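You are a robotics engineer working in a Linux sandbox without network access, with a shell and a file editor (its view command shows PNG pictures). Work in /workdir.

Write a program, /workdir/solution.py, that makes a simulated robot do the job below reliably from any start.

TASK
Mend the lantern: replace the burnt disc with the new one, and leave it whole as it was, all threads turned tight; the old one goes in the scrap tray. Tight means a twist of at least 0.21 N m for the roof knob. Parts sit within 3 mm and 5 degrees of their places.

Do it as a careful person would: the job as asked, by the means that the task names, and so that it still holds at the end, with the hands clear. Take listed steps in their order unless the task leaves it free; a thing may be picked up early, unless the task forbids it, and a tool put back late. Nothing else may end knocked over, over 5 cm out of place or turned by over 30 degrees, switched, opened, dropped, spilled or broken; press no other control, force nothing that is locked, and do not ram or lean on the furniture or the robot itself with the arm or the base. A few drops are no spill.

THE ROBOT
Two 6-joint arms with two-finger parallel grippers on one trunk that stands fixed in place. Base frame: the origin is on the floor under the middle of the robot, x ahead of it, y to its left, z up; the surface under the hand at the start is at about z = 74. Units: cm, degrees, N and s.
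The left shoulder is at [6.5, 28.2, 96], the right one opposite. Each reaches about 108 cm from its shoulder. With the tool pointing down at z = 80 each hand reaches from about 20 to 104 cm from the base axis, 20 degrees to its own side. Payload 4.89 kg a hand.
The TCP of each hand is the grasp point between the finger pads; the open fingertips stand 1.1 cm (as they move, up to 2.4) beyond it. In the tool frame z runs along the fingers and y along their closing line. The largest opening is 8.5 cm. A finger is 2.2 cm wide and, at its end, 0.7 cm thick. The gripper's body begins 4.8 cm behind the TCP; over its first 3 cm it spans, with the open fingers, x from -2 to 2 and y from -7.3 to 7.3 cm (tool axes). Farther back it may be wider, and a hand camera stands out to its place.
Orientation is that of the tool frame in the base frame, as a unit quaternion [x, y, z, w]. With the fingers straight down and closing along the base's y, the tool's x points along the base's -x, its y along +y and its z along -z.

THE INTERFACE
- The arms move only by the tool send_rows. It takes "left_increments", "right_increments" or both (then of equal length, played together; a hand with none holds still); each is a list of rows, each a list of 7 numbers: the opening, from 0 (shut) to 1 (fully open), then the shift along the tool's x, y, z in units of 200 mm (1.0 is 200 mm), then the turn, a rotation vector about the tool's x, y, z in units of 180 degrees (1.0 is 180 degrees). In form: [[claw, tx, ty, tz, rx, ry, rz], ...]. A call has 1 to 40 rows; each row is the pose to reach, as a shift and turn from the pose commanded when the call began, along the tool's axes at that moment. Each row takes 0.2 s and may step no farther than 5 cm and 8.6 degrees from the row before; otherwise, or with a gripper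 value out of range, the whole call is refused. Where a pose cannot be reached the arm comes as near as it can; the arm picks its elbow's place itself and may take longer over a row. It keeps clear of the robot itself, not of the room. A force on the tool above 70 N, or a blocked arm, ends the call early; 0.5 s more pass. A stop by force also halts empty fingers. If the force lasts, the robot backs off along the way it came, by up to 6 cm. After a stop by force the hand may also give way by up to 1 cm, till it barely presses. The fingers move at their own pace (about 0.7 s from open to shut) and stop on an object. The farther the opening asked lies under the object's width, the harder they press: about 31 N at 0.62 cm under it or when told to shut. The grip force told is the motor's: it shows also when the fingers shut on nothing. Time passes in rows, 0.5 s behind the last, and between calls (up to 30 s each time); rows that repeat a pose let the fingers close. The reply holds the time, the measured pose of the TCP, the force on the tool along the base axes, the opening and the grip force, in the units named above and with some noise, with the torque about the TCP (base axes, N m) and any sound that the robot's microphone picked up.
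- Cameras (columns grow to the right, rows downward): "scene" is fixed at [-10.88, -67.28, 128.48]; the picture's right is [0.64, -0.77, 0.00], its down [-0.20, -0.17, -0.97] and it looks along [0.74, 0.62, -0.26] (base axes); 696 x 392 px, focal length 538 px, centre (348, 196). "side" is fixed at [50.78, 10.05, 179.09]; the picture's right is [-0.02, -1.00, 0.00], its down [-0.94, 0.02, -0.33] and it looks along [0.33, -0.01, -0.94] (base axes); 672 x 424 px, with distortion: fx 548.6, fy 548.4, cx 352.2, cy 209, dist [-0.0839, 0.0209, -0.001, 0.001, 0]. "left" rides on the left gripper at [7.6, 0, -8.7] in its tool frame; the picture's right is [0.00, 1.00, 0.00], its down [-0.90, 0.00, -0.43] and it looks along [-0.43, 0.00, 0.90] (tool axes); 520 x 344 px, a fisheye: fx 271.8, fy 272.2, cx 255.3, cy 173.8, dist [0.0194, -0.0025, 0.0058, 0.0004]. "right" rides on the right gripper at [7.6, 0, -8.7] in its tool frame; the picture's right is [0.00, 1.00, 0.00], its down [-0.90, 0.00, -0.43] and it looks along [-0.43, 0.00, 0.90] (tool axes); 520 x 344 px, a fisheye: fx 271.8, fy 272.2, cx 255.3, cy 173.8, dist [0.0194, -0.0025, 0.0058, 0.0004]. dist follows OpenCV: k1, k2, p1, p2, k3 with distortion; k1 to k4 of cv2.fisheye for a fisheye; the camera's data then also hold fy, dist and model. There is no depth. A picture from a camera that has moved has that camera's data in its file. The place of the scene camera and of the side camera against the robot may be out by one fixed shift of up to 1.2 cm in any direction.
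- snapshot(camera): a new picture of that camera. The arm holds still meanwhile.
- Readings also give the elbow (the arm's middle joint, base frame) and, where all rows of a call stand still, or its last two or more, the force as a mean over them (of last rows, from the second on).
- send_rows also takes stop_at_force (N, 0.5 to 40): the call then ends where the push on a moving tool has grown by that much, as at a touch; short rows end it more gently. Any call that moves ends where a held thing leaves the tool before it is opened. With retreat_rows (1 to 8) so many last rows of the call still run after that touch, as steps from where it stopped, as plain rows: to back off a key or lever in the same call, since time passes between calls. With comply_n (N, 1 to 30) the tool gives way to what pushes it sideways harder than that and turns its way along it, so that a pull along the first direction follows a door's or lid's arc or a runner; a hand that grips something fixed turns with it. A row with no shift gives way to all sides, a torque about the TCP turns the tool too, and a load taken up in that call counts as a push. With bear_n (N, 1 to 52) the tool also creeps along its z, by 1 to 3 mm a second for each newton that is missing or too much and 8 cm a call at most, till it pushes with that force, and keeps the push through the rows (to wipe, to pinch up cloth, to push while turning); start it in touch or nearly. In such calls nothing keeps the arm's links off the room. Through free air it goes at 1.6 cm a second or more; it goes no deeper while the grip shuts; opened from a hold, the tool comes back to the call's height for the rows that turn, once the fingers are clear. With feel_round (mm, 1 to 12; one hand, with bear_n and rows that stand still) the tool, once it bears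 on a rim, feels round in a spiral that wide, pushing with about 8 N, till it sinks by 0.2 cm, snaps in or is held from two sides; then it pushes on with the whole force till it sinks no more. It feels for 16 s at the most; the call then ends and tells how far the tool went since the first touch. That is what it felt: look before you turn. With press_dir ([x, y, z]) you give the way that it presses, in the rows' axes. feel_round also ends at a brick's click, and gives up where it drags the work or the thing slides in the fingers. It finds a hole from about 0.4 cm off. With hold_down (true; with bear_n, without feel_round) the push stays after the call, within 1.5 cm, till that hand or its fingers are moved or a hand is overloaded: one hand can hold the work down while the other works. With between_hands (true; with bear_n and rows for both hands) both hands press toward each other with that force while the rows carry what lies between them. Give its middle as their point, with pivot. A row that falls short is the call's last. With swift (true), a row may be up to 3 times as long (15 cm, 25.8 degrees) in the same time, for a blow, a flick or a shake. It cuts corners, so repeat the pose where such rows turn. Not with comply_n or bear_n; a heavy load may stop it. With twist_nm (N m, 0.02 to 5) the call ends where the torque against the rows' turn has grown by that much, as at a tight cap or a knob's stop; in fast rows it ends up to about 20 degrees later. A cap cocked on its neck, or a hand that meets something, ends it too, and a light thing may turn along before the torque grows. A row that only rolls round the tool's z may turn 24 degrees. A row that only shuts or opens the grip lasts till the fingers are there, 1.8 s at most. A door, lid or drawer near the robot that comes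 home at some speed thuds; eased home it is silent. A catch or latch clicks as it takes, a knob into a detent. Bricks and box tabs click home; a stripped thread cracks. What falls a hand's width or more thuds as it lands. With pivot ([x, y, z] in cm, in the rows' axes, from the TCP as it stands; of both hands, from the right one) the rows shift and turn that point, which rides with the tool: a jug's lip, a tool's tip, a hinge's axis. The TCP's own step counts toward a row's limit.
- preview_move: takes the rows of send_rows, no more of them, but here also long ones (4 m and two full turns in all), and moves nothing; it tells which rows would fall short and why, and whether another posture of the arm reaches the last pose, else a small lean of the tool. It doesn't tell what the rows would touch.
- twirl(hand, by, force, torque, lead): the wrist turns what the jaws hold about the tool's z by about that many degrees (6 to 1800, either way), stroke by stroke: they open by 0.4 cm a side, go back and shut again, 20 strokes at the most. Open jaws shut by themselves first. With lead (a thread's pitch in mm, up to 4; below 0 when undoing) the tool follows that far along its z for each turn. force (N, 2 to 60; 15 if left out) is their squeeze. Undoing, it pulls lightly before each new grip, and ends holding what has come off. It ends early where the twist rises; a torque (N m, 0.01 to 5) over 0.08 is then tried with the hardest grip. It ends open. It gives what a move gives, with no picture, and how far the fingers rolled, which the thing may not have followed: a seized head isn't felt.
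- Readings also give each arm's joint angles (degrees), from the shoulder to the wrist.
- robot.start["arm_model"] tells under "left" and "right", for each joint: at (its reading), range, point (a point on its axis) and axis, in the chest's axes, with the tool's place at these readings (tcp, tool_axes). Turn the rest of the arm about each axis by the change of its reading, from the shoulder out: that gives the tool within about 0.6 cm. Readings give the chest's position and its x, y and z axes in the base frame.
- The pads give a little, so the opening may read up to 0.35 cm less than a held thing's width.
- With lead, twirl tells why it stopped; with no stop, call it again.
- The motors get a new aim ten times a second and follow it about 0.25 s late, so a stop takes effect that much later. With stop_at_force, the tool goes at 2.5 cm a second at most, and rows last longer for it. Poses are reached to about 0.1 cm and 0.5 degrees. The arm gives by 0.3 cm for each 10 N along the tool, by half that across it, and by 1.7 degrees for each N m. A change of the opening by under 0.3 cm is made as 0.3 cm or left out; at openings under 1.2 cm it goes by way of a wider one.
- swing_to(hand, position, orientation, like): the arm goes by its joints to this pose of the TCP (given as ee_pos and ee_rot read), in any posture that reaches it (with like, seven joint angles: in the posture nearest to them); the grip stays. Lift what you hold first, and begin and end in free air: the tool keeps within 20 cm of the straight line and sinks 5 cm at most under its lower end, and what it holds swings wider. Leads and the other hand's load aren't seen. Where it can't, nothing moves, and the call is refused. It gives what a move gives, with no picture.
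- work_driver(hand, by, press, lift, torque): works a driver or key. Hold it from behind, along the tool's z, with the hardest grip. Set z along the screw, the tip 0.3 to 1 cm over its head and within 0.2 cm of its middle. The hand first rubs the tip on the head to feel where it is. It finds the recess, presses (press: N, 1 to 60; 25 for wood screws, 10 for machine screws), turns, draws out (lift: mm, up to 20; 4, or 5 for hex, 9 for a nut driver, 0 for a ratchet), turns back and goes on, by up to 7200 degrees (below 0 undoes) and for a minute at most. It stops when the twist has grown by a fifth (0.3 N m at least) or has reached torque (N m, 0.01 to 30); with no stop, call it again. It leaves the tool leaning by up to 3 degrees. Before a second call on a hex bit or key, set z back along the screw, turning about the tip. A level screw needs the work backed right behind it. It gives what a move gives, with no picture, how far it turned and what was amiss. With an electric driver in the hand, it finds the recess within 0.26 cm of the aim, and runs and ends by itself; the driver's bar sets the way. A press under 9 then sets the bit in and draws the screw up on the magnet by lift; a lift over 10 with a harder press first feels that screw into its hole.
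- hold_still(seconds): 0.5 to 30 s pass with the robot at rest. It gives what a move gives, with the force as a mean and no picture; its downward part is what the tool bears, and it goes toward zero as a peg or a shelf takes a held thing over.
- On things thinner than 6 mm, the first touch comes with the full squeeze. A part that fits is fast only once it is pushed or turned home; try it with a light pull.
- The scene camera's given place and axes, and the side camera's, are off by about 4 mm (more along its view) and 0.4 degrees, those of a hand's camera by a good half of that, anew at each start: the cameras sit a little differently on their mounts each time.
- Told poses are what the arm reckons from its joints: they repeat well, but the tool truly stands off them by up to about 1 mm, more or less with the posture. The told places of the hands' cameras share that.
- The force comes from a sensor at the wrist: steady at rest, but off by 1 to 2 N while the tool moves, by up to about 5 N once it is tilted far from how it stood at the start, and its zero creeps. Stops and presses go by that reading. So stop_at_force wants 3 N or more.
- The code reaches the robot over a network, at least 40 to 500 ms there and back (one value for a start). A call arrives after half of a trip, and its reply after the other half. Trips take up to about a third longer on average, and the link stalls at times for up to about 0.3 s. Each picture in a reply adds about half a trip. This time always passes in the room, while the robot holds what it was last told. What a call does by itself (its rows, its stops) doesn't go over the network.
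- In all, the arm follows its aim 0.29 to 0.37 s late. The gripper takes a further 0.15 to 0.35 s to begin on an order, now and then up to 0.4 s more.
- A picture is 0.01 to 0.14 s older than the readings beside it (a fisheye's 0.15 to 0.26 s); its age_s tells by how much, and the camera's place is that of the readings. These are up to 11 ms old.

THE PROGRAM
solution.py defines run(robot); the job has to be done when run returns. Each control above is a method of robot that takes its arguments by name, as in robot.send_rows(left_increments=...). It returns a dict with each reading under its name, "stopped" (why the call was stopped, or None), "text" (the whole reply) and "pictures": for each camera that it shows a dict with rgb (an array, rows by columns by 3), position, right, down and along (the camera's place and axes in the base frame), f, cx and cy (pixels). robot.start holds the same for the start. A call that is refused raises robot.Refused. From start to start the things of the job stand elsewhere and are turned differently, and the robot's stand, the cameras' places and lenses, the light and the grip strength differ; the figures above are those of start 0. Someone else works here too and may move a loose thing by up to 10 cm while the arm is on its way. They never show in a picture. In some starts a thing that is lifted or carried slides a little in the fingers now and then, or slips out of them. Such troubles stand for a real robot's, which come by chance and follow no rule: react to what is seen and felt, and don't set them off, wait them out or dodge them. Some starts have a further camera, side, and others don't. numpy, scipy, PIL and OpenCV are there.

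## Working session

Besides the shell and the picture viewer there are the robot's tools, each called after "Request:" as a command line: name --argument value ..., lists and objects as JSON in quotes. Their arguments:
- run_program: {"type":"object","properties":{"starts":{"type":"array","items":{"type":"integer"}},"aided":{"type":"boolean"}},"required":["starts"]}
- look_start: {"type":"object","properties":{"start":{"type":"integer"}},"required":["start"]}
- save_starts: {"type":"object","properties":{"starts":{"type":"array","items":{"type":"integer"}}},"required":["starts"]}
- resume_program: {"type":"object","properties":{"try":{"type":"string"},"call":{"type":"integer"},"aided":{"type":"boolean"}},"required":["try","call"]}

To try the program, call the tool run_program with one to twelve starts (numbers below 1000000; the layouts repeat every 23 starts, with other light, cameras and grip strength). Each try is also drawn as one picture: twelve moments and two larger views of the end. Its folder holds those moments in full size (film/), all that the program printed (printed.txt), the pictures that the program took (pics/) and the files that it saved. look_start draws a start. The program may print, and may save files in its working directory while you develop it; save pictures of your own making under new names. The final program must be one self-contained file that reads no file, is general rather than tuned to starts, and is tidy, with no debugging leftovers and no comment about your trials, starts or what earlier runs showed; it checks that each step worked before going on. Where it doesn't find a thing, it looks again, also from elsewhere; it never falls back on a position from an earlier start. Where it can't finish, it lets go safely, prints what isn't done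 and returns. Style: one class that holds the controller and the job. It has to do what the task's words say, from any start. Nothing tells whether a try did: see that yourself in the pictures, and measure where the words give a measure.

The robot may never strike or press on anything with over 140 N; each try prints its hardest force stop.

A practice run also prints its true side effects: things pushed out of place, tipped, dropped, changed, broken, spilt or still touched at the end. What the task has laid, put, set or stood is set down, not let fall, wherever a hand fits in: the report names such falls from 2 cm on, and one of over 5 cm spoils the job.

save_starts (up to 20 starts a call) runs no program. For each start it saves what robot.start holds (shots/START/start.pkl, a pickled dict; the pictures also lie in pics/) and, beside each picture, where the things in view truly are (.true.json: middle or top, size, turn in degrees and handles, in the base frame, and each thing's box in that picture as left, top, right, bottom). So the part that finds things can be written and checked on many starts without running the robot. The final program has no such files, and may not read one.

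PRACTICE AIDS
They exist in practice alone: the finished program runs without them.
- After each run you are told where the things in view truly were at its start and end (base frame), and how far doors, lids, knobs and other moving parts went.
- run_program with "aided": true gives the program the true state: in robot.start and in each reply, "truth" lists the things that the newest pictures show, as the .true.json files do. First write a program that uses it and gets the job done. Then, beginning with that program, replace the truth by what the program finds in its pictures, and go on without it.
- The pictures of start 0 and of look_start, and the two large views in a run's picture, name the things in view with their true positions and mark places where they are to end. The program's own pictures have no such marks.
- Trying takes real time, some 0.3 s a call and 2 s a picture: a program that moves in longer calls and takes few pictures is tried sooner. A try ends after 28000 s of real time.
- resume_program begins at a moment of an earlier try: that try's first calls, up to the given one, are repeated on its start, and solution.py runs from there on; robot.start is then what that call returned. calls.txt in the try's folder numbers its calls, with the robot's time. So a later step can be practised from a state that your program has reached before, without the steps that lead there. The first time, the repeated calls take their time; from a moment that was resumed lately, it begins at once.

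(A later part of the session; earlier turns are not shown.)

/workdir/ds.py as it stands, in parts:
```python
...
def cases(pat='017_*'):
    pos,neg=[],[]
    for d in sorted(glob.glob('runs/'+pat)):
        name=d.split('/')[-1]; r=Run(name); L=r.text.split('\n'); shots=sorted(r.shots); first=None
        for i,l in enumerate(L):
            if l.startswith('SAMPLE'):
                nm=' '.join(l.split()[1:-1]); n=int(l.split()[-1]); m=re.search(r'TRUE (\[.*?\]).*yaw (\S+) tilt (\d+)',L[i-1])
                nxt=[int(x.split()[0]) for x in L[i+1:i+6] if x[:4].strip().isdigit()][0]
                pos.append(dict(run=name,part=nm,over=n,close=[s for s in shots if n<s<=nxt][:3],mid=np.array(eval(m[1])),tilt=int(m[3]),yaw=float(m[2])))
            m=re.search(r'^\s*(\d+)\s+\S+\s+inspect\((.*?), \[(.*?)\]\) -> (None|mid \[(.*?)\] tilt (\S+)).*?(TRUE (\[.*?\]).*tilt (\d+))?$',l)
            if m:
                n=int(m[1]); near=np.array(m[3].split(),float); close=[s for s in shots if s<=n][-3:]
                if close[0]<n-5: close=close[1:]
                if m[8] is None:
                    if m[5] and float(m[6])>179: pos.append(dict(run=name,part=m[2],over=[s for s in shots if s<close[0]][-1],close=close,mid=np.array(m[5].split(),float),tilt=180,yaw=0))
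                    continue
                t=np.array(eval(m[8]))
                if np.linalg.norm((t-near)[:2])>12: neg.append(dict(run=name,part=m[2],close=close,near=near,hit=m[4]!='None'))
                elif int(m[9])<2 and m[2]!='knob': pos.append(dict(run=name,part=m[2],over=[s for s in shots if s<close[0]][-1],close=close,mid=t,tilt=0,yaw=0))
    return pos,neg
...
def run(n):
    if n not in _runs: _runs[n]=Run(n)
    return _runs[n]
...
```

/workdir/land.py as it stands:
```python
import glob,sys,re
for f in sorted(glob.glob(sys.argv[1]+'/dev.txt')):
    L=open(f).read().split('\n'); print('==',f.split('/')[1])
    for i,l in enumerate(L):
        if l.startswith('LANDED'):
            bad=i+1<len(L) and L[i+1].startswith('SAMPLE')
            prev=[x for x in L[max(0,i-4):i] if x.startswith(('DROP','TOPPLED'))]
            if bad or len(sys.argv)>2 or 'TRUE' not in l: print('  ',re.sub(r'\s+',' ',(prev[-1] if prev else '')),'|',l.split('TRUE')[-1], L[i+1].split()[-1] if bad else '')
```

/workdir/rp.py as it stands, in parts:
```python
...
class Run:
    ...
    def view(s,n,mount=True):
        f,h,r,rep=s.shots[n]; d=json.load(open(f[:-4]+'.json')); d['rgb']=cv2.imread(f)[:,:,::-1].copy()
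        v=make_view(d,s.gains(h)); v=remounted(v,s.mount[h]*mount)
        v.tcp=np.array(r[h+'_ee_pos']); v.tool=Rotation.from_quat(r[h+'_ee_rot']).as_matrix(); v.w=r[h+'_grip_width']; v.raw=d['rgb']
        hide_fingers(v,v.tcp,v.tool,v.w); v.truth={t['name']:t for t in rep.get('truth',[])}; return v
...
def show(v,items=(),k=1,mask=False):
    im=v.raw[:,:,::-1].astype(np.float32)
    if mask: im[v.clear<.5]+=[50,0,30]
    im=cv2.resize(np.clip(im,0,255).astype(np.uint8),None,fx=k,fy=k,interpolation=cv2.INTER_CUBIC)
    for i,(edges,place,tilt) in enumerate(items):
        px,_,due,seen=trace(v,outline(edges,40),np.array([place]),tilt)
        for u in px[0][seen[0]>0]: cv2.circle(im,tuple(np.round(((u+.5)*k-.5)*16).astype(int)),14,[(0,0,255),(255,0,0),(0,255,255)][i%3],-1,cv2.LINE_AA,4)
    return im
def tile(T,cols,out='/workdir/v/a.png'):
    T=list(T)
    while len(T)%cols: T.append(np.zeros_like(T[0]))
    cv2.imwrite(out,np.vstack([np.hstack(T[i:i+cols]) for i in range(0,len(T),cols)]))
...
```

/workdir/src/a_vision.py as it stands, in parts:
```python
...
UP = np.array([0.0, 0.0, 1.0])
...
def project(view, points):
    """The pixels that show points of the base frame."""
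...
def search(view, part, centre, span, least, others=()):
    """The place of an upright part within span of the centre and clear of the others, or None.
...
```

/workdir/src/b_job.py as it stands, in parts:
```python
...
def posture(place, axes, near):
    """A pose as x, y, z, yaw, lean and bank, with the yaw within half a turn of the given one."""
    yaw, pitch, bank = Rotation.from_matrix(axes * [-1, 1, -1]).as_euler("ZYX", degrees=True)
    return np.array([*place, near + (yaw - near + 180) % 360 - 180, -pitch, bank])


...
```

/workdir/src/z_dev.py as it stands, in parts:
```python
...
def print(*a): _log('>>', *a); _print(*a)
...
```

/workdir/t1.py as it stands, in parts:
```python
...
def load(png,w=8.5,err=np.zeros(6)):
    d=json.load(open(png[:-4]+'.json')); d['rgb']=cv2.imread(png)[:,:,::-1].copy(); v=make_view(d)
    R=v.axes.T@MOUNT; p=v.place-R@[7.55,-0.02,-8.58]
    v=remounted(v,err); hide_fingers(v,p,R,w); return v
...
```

```bash
cd /workdir && python3 land.py 'runs/018_*' all | grep -E "==|knob|globe|small|burnt" | cut -c1-150
```

```text
== 018_start58
   DROP globe from [-4.22 10.94 15. ] |  [75.4, 56.5, 78.7] zc-h/2 73.95 yaw 111.0 tilt 180 74
   TOPPLED small louvre |  [98.4, 45.0, 75.3] zc-h/2 74.00 yaw -97.0 tilt 0 
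   DROP small louvre from [ 4.95 10.02 13. ] |  [93.3, 35.6, 75.3] zc-h/2 74.00 yaw -81.0 tilt 0 
   TOPPLED globe |  [71.6, 56.7, 80.2] zc-h/2 75.45 yaw -109.0 tilt 90 343
== 018_start59
== 018_start60
   DROP burnt disc from [ -2.54 -10.28 14.73] |  [76.7, 9.1, 75.2] zc-h/2 74.30 yaw -55.0 tilt 180 122
   TOPPLED globe |  [64.9, 77.1, 80.2] zc-h/2 75.45 yaw 55.0 tilt 90 280
   DROP globe from [-3.71 9.59 17.26] |  [76.4, 38.7, 78.7] zc-h/2 73.95 yaw 76.0 tilt 180 333
   DROP globe from [-5.96 11.71 14. ] |  [75.8, 39.2, 78.7] zc-h/2 73.95 yaw 126.0 tilt 180 354
   DROP burnt disc from [ 2.01 -60.34 11.76] |  [90.1, -45.3, 74.9] zc-h/2 74.00 yaw 144.0 tilt 0 
== 018_start61
   DROP knob from [ 1.74 10.65 17.5 ] |  [86.2, 35.8, 75.1] zc-h/2 74.00 yaw -172.0 tilt 0 
   DROP small louvre from [-2.28 5.82 19.5 ] |  [79.7, 38.1, 75.7] zc-h/2 74.40 yaw 119.0 tilt 135 92
   TOPPLED small louvre |  [75.2, 47.4, 75.7] zc-h/2 74.40 yaw -52.0 tilt 135 299
   TOPPLED globe |  [53.0, 64.2, 80.2] zc-h/2 75.45 yaw -104.0 tilt 90 354
== 018_start62
   DROP knob from [ 1.11 6.67 18.5 ] |  [65.1, 57.4, 75.5] zc-h/2 74.40 yaw -78.0 tilt 90 54
   DROP small louvre from [-2.33 9.34 16.17] |  [83.5, 30.0, 75.9] zc-h/2 74.60 yaw -81.0 tilt 11 456
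== 018_start63
   DROP small louvre from [-0.7 2.8 19.7] |  [86.0, 10.1, 86.3] zc-h/2 85.00 yaw -92.0 tilt 0 
   TOPPLED small louvre |  [79.3, 38.4, 75.7] zc-h/2 74.40 yaw -9.0 tilt 135 200
   TOPPLED globe |  [69.1, 58.9, 80.2] zc-h/2 75.45 yaw -102.0 tilt 90 255
== 018_start64
   DROP burnt disc from [-9.33 -5. 14.69] | LANDED burnt disc  
   DROP small louvre from [-0.69 2.8 19.7 ] |  [88.7, 37.7, 75.3] zc-h/2 74.00 yaw 93.0 tilt 180 246
   TOPPLED knob |  [90.0, 44.9, 75.5] zc-h/2 74.40 yaw 180.0 tilt 90 390
   DROP knob from [ 1.38 9.2 17.5 ] |  [93.7, 30.6, 75.1] zc-h/2 74.00 yaw 177.0 tilt 0 
   DROP knob from [ 1.52 9.12 17.5 ] |  [103.9, 28.9, 75.6] zc-h/2 74.50 yaw -83.0 tilt 60 463
== 018_start65
   TOPPLED small louvre |  [78.9, 47.7, 75.7] zc-h/2 74.40 yaw -173.0 tilt 135 188
   DROP small louvre from [-2.76 10.99 11.5 ] |  [81.7, 34.4, 75.3] zc-h/2 74.00 yaw -160.0 tilt 0 
   DROP small louvre from [-1.21 4.1 19.5 ] |  [71.1, 24.6, 75.7] zc-h/2 74.40 yaw -151.0 tilt 135 248
   TOPPLED globe |  [69.0, 69.6, 80.1] zc-h/2 75.35 yaw -74.0 tilt 90 348
   DROP knob from [ 0.76 4.56 19. ] |  [97.5, 33.2, 75.2] zc-h/2 74.10 yaw -114.0 tilt 153 417
== 018_start69
   DROP knob from [ 1.76 10.62 17.5 ] |  [107.5, 42.8, 75.1] zc-h/2 74.00 yaw 56.0 tilt 0 
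== 018_start70
   TOPPLED knob |  [89.7, 44.8, 75.5] zc-h/2 74.40 yaw -165.0 tilt 90 290
   DROP knob from [ 0.44 2.98 19.5 ] |  [89.0, 30.2, 75.2] zc-h/2 74.10 yaw -105.0 tilt 153 330
== 018_start71
   TOPPLED small louvre |  [79.5, 48.1, 75.7] zc-h/2 74.40 yaw -25.0 tilt 135 376
   DROP knob from [ 1.67 10.32 17.5 ] |  [108.8, 20.7, 75.1] zc-h/2 74.00 yaw 175.0 tilt 0 
== 018_start72
   DROP globe from [-4.75 12.33 13.26] |  [81.1, 32.3, 79.3] zc-h/2 74.55 yaw -58.0 tilt 6 74
   TOPPLED small louvre |  [79.5, 48.3, 75.7] zc-h/2 74.40 yaw -9.0 tilt 135 240
   DROP small louvre from [-1.48 5.81 19.5 ] |  [69.5, 27.5, 75.7] zc-h/2 74.40 yaw -179.0 tilt 135 277
   TOPPLED globe |  [70.9, 71.2, 80.2] zc-h/2 75.45 yaw -160.0 tilt 90 364
```

```bash
cd /workdir && grep -n "scrap(" runs/018_start65/dev.txt | head -3; awk '/scrap\(burnt/{f=1} f' runs/018_start65/dev.txt | grep -vE "grip\([1-9]|search" | head -42 | cut -c1-210; echo; awk '/scrap\(burnt/{f=1} f' runs/018_start60/dev.txt | grep -vE "grip\([1-9]|search" | head -22 | cut -c1-210
```

```text
456: 500 1556.5 scrap(burnt disc) [left]
491: 528 1623.7 scrap(burnt disc) [right]
526: 561 1722.5 scrap(burnt disc) [right]
 500 1556.5 scrap(burnt disc) [left]
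 503 1562.2   locate_tray() -> [ 91.16 -18.68  74.  ] {'name': 'scrap tray', 'centre': [91.0, -18.5, 76.7], 'size': [18.0, 18.0, 5.5], 'yaw': -90.0, 'tilt': 0, 'foot_top_z': [74.0, 79.5], 'n': 503}
 503 1562.2   locate(burnt disc) [left]
 505 1565.2   locate(burnt disc) -> [65.01 -1.87 74.  ] mounted False lost False TRUE [65.1, -1.9, 74.9] zc-h/2 74.00 yaw -88.0 tilt 0
 505 1565.2   fetch(right, burnt disc, 0) [left]
 506 1571.0     take(burnt disc, yaw30/lean-0/bank0) [right]
 509 1577.6       hover(burnt disc, yaw30/lean-0/bank0, 4.40) -> [64.58 -1.75 74.  ] mount [ 0.01 -0.   -0.   -0.07 -0.03 -0.01] TRUE [65.1, -1.9, 74.9] zc-h/2 74.00 yaw -88.0 tilt 0
 510 1582.5       probe([64.58 -1.75 76.83], 6) -> False at [64.56 -1.77 76.75] F [-1.2, 0.1, 0.1] Tz 0.03 w 4.44
 511 1584.1       grip(0) ->  at [64.55 -1.76 76.77] F [-1.7, 0.4, 1.2] Tz 0.01 w 2.4
 512 1588.1     probe([64.58 -1.75 80.83], 15) -> False at [64.53 -1.76 80.84] F [-1.4, 0.2, -2.2] Tz 0.03 w 2.4
 512 1588.1   set_down([ 91.16 -18.68  74.4 ], yaw30/lean-0/bank0, 7.80) [right]
 514 1591.8     sense() -> foot [ 91.36 -18.47  81.78] d_offset [-0.27  0.    0.4 ] up [-2.05 -1.29] TRUE [91.4, -18.4, 83.1] zc-h/2 82.20 yaw -82.0 tilt 0
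 516 1593.3     sense() -> foot [ 91.26 -18.61  82.13] d_offset [-0.21 -0.    0.39] up [-0.7  -0.27] TRUE [91.4, -18.6, 83.5] zc-h/2 82.60 yaw -82.0 tilt 2
 517 1601.4       probe([ 91.04 -18.75  76.17], 4) -> True at [ 91.03 -18.71  77.23] F [-1.3, 0.6, -1.6] Tz 0.05 w 2.4
 517 1601.4     lower([ 91.16 -18.68  74.4 ]) -> -0.44 at [ 91.03 -18.71  77.23] F [-1.3, 0.6, -1.6] Tz 0.05 w 2.4
 518 1601.4     sense() -> foot [ 90.82 -18.83  73.49] d_offset [ 0.15 -0.    0.87] up [0.13 0.09] TRUE [91.3, -18.6, 75.4] zc-h/2 74.50 yaw -82.0 tilt 0
>> the burnt disc did not come to stand where it should
 518 1601.4 recover() [right]
 519 1605.7   probe([ 91.04 -18.74  81.23], 15) -> False at [ 91.03 -18.78  81.28] F [-1.3, 0.0, -2.0] Tz 0.03 w 2.4
 519 1605.7   set_down([66.  2. 74.], yaw30/lean-2/bank0) [right]
 521 1609.7     sense() -> foot [66.25  2.1  77.8 ] d_offset [-0.23  0.    1.15] up [-0.06 -0.18] TRUE [66.4, 2.1, 80.0] zc-h/2 79.10 yaw -82.0 tilt 0
 523 1611.1     sense() -> foot [65.85  1.97 78.14] d_offset [-0.11  0.    1.08] up [0.52 0.16] TRUE [66.1, 2.1, 80.2] zc-h/2 79.30 yaw -82.0 tilt 0
 524 1616.8       probe([65.99  1.99 76.45], 4) -> True at [66.    1.91 76.76] F [-1.1, 0.3, 0.1] Tz 0.05 w 2.4
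 524 1616.8     lower([66.  2. 74.]) -> -1.19 at [66.    1.91 76.76] F [-1.1, 0.3, 0.1] Tz 0.05 w 2.4
 525 1616.8     sense() -> foot [65.92  1.86 73.03] d_offset [0.02 0.   0.86] up [0.6 0.4] TRUE [66.2, 2.0, 74.9] zc-h/2 74.00 yaw -82.0 tilt 0
>> the burnt disc did not come to stand where it should
 525 1616.8   let_go() [right]
 526 1618.4       probe([66.01  1.91 76.23], 4) -> True at [66.01  1.92 76.76] F [-1.2, 0.4, 0.1] Tz 0.07 w 2.4
 526 1618.4     lower([65.92  1.86 74.  ]) -> -0.97 at [66.01  1.92 76.76] F [-1.2, 0.4, 0.1] Tz 0.07 w 2.4
 528 1623.7     probe([65.98  1.98 80.75], 15) -> False at [65.93  1.96 80.71] F [-1.4, 0.1, -1.0] Tz 0.03 w 4.15
 528 1623.7 scrap(burnt disc) [right]
 531 1631.5   locate_tray() -> [ 90.78 -18.18  74.  ] {'name': 'scrap tray', 'centre': [91.0, -18.5, 76.7], 'size': [18.0, 18.0, 5.5], 'yaw': -90.0, 'tilt': 0, 'foot_top_z': [74.0, 79.5], 'n': 531}
 531 1631.5   locate(burnt disc) [right]
 540 1658.8     inspect(burnt disc, [65.68  2.21 75.04]) -> mid [66.19  2.1  74.93] tilt 0.3 up [-0. -0.  1.] TRUE [66.2, 2.1, 74.9] zc-h/2 74.00 yaw -82.0 tilt 0
 540 1658.8   locate(burnt disc) -> [66.19  2.1  74.  ] mounted False lost False TRUE [66.2, 2.1, 74.9] zc-h/2 74.00 yaw -82.0 tilt 0
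 540 1658.8   fetch(right, burnt disc, 0) [left]
 541 1673.5     take(burnt disc, yaw30/lean-0/bank0) [right]
 544 1680.3       hover(burnt disc, yaw30/lean-0/bank0, 4.40) -> [65.7   2.26 74.  ] mount [ 0.01 -0.   -0.   -0.07 -0.03 -0.01] TRUE [66.2, 2.1, 74.9] zc-h/2 74.00 yaw -82.0 tilt 0
 545 1685.0       probe([65.7   2.26 76.83], 6) -> False at [65.76  2.28 76.82] F [-1.2, -0.4, -0.3] Tz 0.04 w 4.44
 546 1686.6       grip(0) ->  at [65.76  2.28 76.83] F [-1.4, -0.3, -0.4] Tz 0.05 w 2.4
 547 1690.6     probe([65.7   2.26 80.83], 15) -> False at [65.75  2.25 80.81] F [-1.0, 0.3, -2.1] Tz 0.01 w 2.4
 547 1690.6   set_down([ 90.78 -18.18  74.4 ], yaw30/lean-0/bank0, 7.80) [right]

 433 1584.6 scrap(burnt disc) [left]
 436 1592.8   locate_tray() -> [ 91.17 -18.63  74.  ] {'name': 'scrap tray', 'centre': [91.0, -18.5, 76.7], 'size': [18.0, 18.0, 5.5], 'yaw': -90.0, 'tilt': 0, 'foot_top_z': [74.0, 79.5], 'n': 436}
 436 1592.8   locate(burnt disc) [left]
 439 1601.2   locate(burnt disc) -> [ 88.37 -44.34  74.  ] mounted False lost False TRUE [87.9, -44.3, 74.9] zc-h/2 74.00 yaw 151.0 tilt 0
 439 1601.2   fetch(right, burnt disc, 0) [right]
 439 1601.2     take(burnt disc, yaw30/lean-0/bank0) [right]
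 442 1605.8       hover(burnt disc, yaw30/lean-0/bank0, 4.40) -> [ 88.5  -44.38  74.  ] mount [ 0.02 -0.24  0.12 -0.01 -0.01 -0.  ] TRUE [87.9, -44.3, 74.9] zc-h/2 74.00 yaw 151.0 tilt 0
 443 1616.2       probe([ 88.5  -44.38  76.83], 6) -> False at [ 88.45 -44.54  76.82] F [-0.1, 0.3, 1.4] Tz -0.04 w 4.45
 444 1618.0       grip(0) ->  at [ 88.5  -44.53  76.97] F [0.5, -1.4, 3.9] Tz -0.03 w 2.43
 445 1622.2     probe([ 88.5  -44.38  80.83], 15) -> False at [ 88.47 -44.5   80.84] F [0.0, -0.6, -1.3] Tz -0.07 w 2.43
 445 1622.2   set_down([ 91.17 -18.63  74.4 ], yaw30/lean-0/bank0, 7.80) [right]
 447 1623.7     sense() -> foot [ 88.46 -44.36  77.86] d_offset [ 0.31 -0.03 -0.11] up [-0.42 -2.64] TRUE [87.8, -44.4, 78.7] zc-h/2 77.80 yaw 151.0 tilt 1
 449 1625.7     sense() -> foot [ 88.35 -44.29  77.73] d_offset [ 0.21 -0.04  0.01] up [-0.31 -3.13] TRUE [87.8, -44.3, 78.7] zc-h/2 77.80 yaw 151.0 tilt 1
 450 1628.7       probe([ 91.3  -18.82  75.97], 4) -> False at [ 88.7  -42.04  80.33] F [-0.6, -0.2, -1.6] Tz -0.06 w 2.43
 450 1628.7     lower([ 91.17 -18.63  74.4 ]) -> 2.86 at [ 88.7  -42.04  80.33] F [-0.6, -0.2, -1.6] Tz -0.06 w 2.43
>> the burnt disc did not come to stand where it should
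 450 1628.7 recover() [right]
 451 1633.0   probe([ 91.3  -18.82  79.97], 15) -> False at [ 88.67 -42.11  84.32] F [0.3, -0.3, -1.9] Tz -0.05 w 2.43
 451 1633.0   set_down([60. -3. 74.], yaw30/lean14/bank-0) [right]
 453 1634.6     sense() -> foot [ 88.48 -41.99  85.91] d_offset [ 0.3  -0.05 -0.11] up [-0.54 -4.25] TRUE [87.9, -42.0, 86.8] zc-h/2 85.90 yaw 152.0 tilt 2
 455 1636.6     sense() -> foot [ 88.24 -41.87  85.8 ] d_offset [ 0.19 -0.05 -0.02] up [-0.42 -4.28] TRUE [87.8, -41.9, 86.8] zc-h/2 85.90 yaw 152.0 tilt 2
 456 1639.5       probe([60.14 -3.25 75.53], 4) -> False at [ 86.46 -39.77  88.  ] F [-0.3, -0.3, -1.1] Tz -0.04 w 2.43
```

```bash
cd /workdir && cat > d10.py <<'EOF'
from ds import *
T=[]
for nm,part in (('018_start64','knob'),('018_start69','knob'),('018_start71','knob'),('018_start70','knob'),('018_start62','small louvre')):
    r=run(nm); L=r.text.split('\n'); i=max(k for k,l in enumerate(L) if l.startswith('LANDED '+part))
    n=[int(l.split()[0]) for l in L[i:] if l[:4].strip().isdigit()][0]; sh=sorted(r.shots); k=max(j for j,s in enumerate(sh) if s<=n)
    for s in sh[k:k+(2 if nm[-2:]=='70' else 1)]:
        v=r.view(s); im=show(v); t=np.array(eval(re.search(r'TRUE (\[.*?\])',L[i])[1])); cv2.circle(im,tuple(project(v,t).astype(int)),18,(255,0,255),1); cv2.putText(im,nm[-2:],(5,15),0,.5,(0,255,255)); T.append(im)
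tile(T,3)
EOF
python3 d10.py
```

```text
(no output)
```

View /workdir/v/a.png

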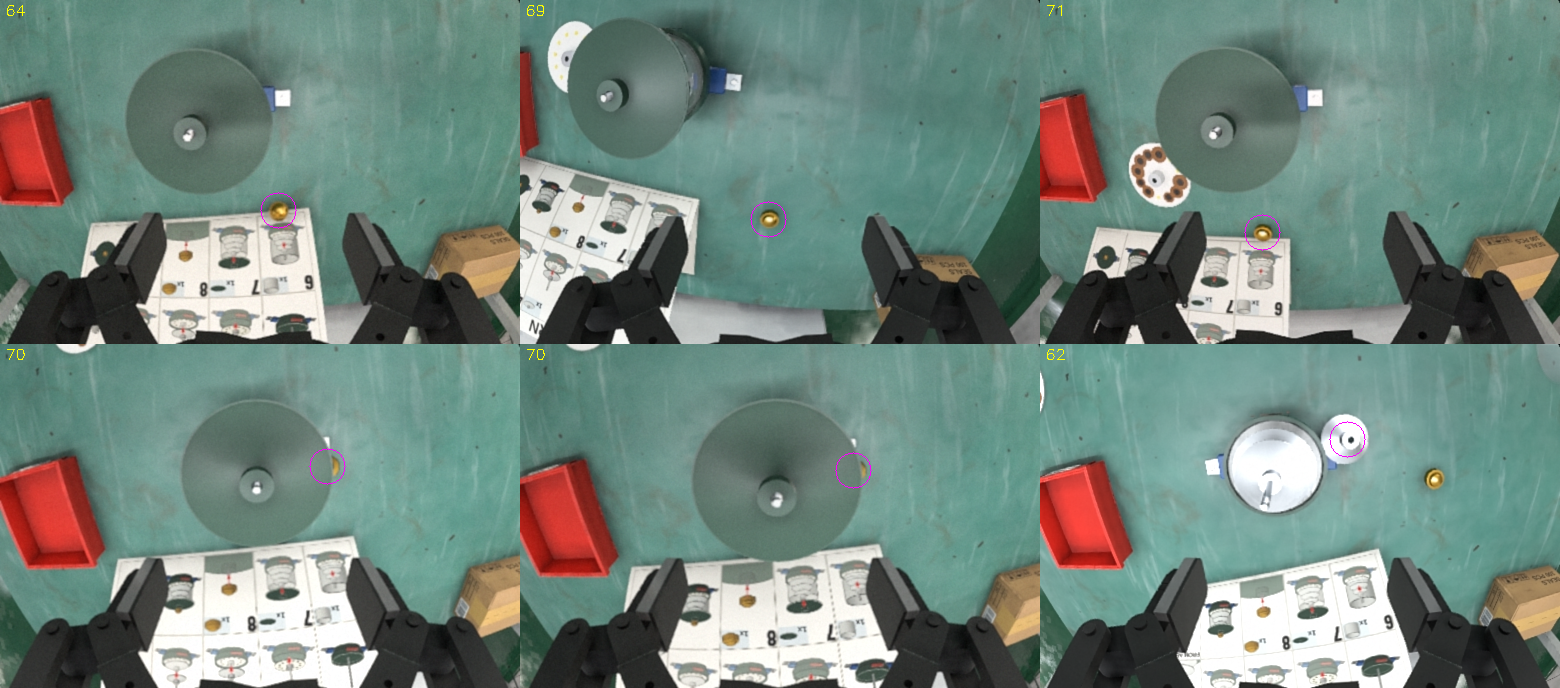

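```bash
cd /workdir && cat > d11.py <<'EOF'
from ds import *
r=run('018_start60')
for n,name,kw,rep in r.log:
    if 415<=n<=452 and name!='snapshot' and 'right_increments' in kw:
        print(n,len(kw['right_increments']),np.array(rep['right_ee_pos']),np.array(rep['right_joint angles']),np.round(posture(UP,Rotation.from_quat(rep['right_ee_rot']).as_matrix(),0)[3:]),rep['time_s'],[l for l in rep['text'].split('\n') if not l.startswith(('left','right_','chest','time','truth'))])
import pickle
st=pickle.load(open('shots/0/start.pkl','rb')); print([j['range'] for j in st['arm_model']['right']['joints']] if 'joints' in st['arm_model']['right'] else st['arm_model']['right'])
EOF
python3 d11.py | cut -c1-260; grep -nE "^ *(39[0-9]|4[0-3][0-9]) " runs/018_start60/dev.txt | grep -vE "grip\([1-9]|roll|search" | tail -22 | cut -c1-170
```

```text
431 28 [ 88.02 -44.48  97.  ] [-11.4  70.2   0.    1.2  57.1  89.  175.3] [173.  14.  -2.] 1581.9 ['right hand out of reach, approached as far as the arm can: row 1 (row 1: joint 3, 6 at its end (1 is at the shoulder); short by 1.2 cm and 0.0 degrees)', "right
433 31 [ 87.88 -44.58  97.58] [-11.7  69.8   0.    1.2  56.7  88.4 175.4] [173.  14.  -3.] 1584.6 ['right hand out of reach, approached as far as the arm can: row 2 (row 2: joint 3, 6 at its end (1 is at the shoulder); short by 1.2 cm and 7.0 degrees)', "right
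438 27 [ 87.66 -44.54  98.52] [-11.7  68.3   0.    2.9  57.3  88.3 175.3] [173.  14.  -3.] 1601.2 ['right hand out of reach, approached as far as the arm can: row 1 (row 1: joint 3, 6 at its end (1 is at the shoulder); short by 1.1 cm and 0.0 degrees)', "right
440 25 [ 87.68 -44.53  98.54] [-11.7  68.3   0.    2.9  57.3  88.3 175.3] [173.  14.  -3.] 1603.8 ['right hand out of reach, approached as far as the arm can: row 2 (row 2: joint 3, 6 at its end (1 is at the shoulder); short by 0.1 cm and 8.0 degrees)', "right
441 1 [ 87.68 -44.56  98.54] [-11.7  68.3   0.    2.9  57.3  88.3 175.3] [173.  14.  -3.] 1605.8 ["right joints allow a turn about the tool's z of: [0.0, -350.0]"]
443 39 [ 88.45 -44.54  76.82] [-11.6  67.7   0.   36.3  90.1  88.3 175.5] [173.  14.  -3.] 1616.2 ["right joints allow a turn about the tool's z of: [0.0, -350.0]"]
444 1 [ 88.5  -44.53  76.97] [-11.5  67.6   0.   36.3  90.1  88.5 175.5] [173.  14.  -3.] 1618.0 ["right joints allow a turn about the tool's z of: [0.0, -350.0]"]
445 16 [ 88.47 -44.5   80.84] [-11.6  65.7   0.   34.4  86.3  88.4 175.5] [173.  14.  -3.] 1622.2 ["right joints allow a turn about the tool's z of: [0.0, -350.0]"]
446 24 [ 88.47 -44.5   80.84] [-11.6  65.7   0.   34.4  86.3  88.4 175.5] [173.  14.  -3.] 1623.7 ['right hand out of reach, approached as far as the arm can: row 2 (row 2: joint 6 at its end (1 is at the shoulder); short by 1.3 cm and 7.0 degrees)', "right jo
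448 19 [ 88.48 -44.48  80.8 ] [-11.7  65.7   0.   34.3  86.1  87.9 175.3] [173.  14.  -3.] 1625.7 ['right hand out of reach, approached as far as the arm can: row 1 (row 1: joint 6 at its end (1 is at the shoulder); short by 1.4 cm and 8.0 degrees)', "right jo
450 39 [ 88.7  -42.04  80.33] [-10.2  66.4   0.   33.6  86.   87.2 175.6] [174.  14.  -4.] 1628.7 ['right hand out of reach, approached as far as the arm can: row 5 (row 5: joint 6 at its end (1 is at the shoulder); short by 0.9 cm and 1.0 degrees)', "right jo
451 16 [ 88.67 -42.11  84.32] [-10.2  65.    0.   30.6  81.6  87.2 175.6] [174.  14.  -4.] 1633.0 ["right joints allow a turn about the tool's z of: [0.0, -350.0]"]
452 27 [ 88.49 -42.22  88.88] [-10.5  63.5   0.   26.8  76.4  86.8 175.2] [174.  14.  -4.] 1634.6 ['right hand out of reach, approached as far as the arm can: row 3 (row 3: joint 6 at its end (1 is at the shoulder); short by 1.5 cm and 6.0 degrees)', "right jo
{'at': [15.26, 5.79, 0.0, 80.44, 86.32, 89.91, 15.38], 'range': [[-170.0, 170.0], [-95.0, 112.0], [0.0, 0.0], [2.0, 164.0], [-66.0, 273.0], [-170.0, 170.0], [-175.0, 175.0]], 'point': [[6.0, -42.0, 0.0], [2.37, -28.69, 0.0], [2.37, -28.69, 0.0], [9.95, -40.2, 
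394: 401 1456.2   locate(knob) -> [89.94 44.01 74.  ] mounted False lost False TRUE [90.0, 44.0, 75.1] zc-h/2 74.00 yaw 152.0 tilt 0
395: 401 1456.2   fetch(left, knob, 0) [left]
396: 401 1456.2     take(knob, yaw-6/lean-0/bank0) [left]
399: 404 1461.0       hover(knob, yaw-6/lean-0/bank0, 5.00) -> [89.94 44.   74.  ] mount  TRUE [90.0, 44.0, 75.1] zc-h/2 74.00 yaw 152.0 tilt 0
400: 405 1466.3       probe([89.94 44.   76.58], 6) -> False at [89.95 43.97 76.61] F [-0.3, 0.4, 1.2] Tz -0.03 w 5.05
401: 406 1468.1       grip(0) ->  at [89.95 43.97 76.62] F [-0.2, 0.3, 1.2] Tz -0.02 w 2.96
402: 407 1472.3     probe([89.94 44.   80.58], 15) -> False at [89.93 43.99 80.55] F [-0.1, 0.2, 0.0] Tz -0.01 w 2.96
403: 407 1472.3   screw() [left]
404: 409 1478.4     sense() -> foot [85.99 20.14 93.76] d_offset [-0.07  0.   -0.01] up [-0.19  0.14] TRUE [86.1, 20.1, 94.8] zc-h/2 93.70 yaw -53.0 tilt 0
405: 410 1482.7       probe([86.03 20.   92.27], 4) -> True at [85.98 20.03 93.79] F [-0.4, 0.1, 1.6] Tz 0.0 w 2.96
406: 410 1482.7     lower([85.98 20.04 91.2 ]) -> 0.02 at [85.98 20.03 93.79] F [-0.4, 0.1, 1.6] Tz 0.0 w 2.96
408: 412 1488.7     probe([85.99 20.02 94.68], 5) -> True at [85.99 20.02 93.68] F [-0.9, 0.4, -0.6] Tz -0.01 w 2.96
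423: 426 1571.9   tighten() -> None at [86.02 20.06 93.07] F [0.1, 0.2, 0.9] Tz -0.01 w 4.48
426: 429 1575.4   sits(knob) -> True TRUE [86.0, 20.0, 91.5] zc-h/2 90.40 yaw -73.0 tilt 0
427: 429 1575.4 locate(burnt disc) [left]
429: 432 1581.9 locate(burnt disc) -> [ 88.37 -44.36  74.  ] mounted False lost False TRUE [87.9, -44.3, 74.9] zc-h/2 74.00 yaw 151.0 tilt 0
430: 433 1584.6 scrap(burnt disc) [left]
432: 436 1592.8   locate_tray() -> [ 91.17 -18.63  74.  ] {'name': 'scrap tray', 'centre': [91.0, -18.5, 76.7], 'size': [18.0, 18.0, 5.5], 'yaw': -90.0, 'tilt': 0, 'foot_
433: 436 1592.8   locate(burnt disc) [left]
435: 439 1601.2   locate(burnt disc) -> [ 88.37 -44.34  74.  ] mounted False lost False TRUE [87.9, -44.3, 74.9] zc-h/2 74.00 yaw 151.0 tilt 0
436: 439 1601.2   fetch(right, burnt disc, 0) [right]
437: 439 1601.2     take(burnt disc, yaw30/lean-0/bank0) [right]
```

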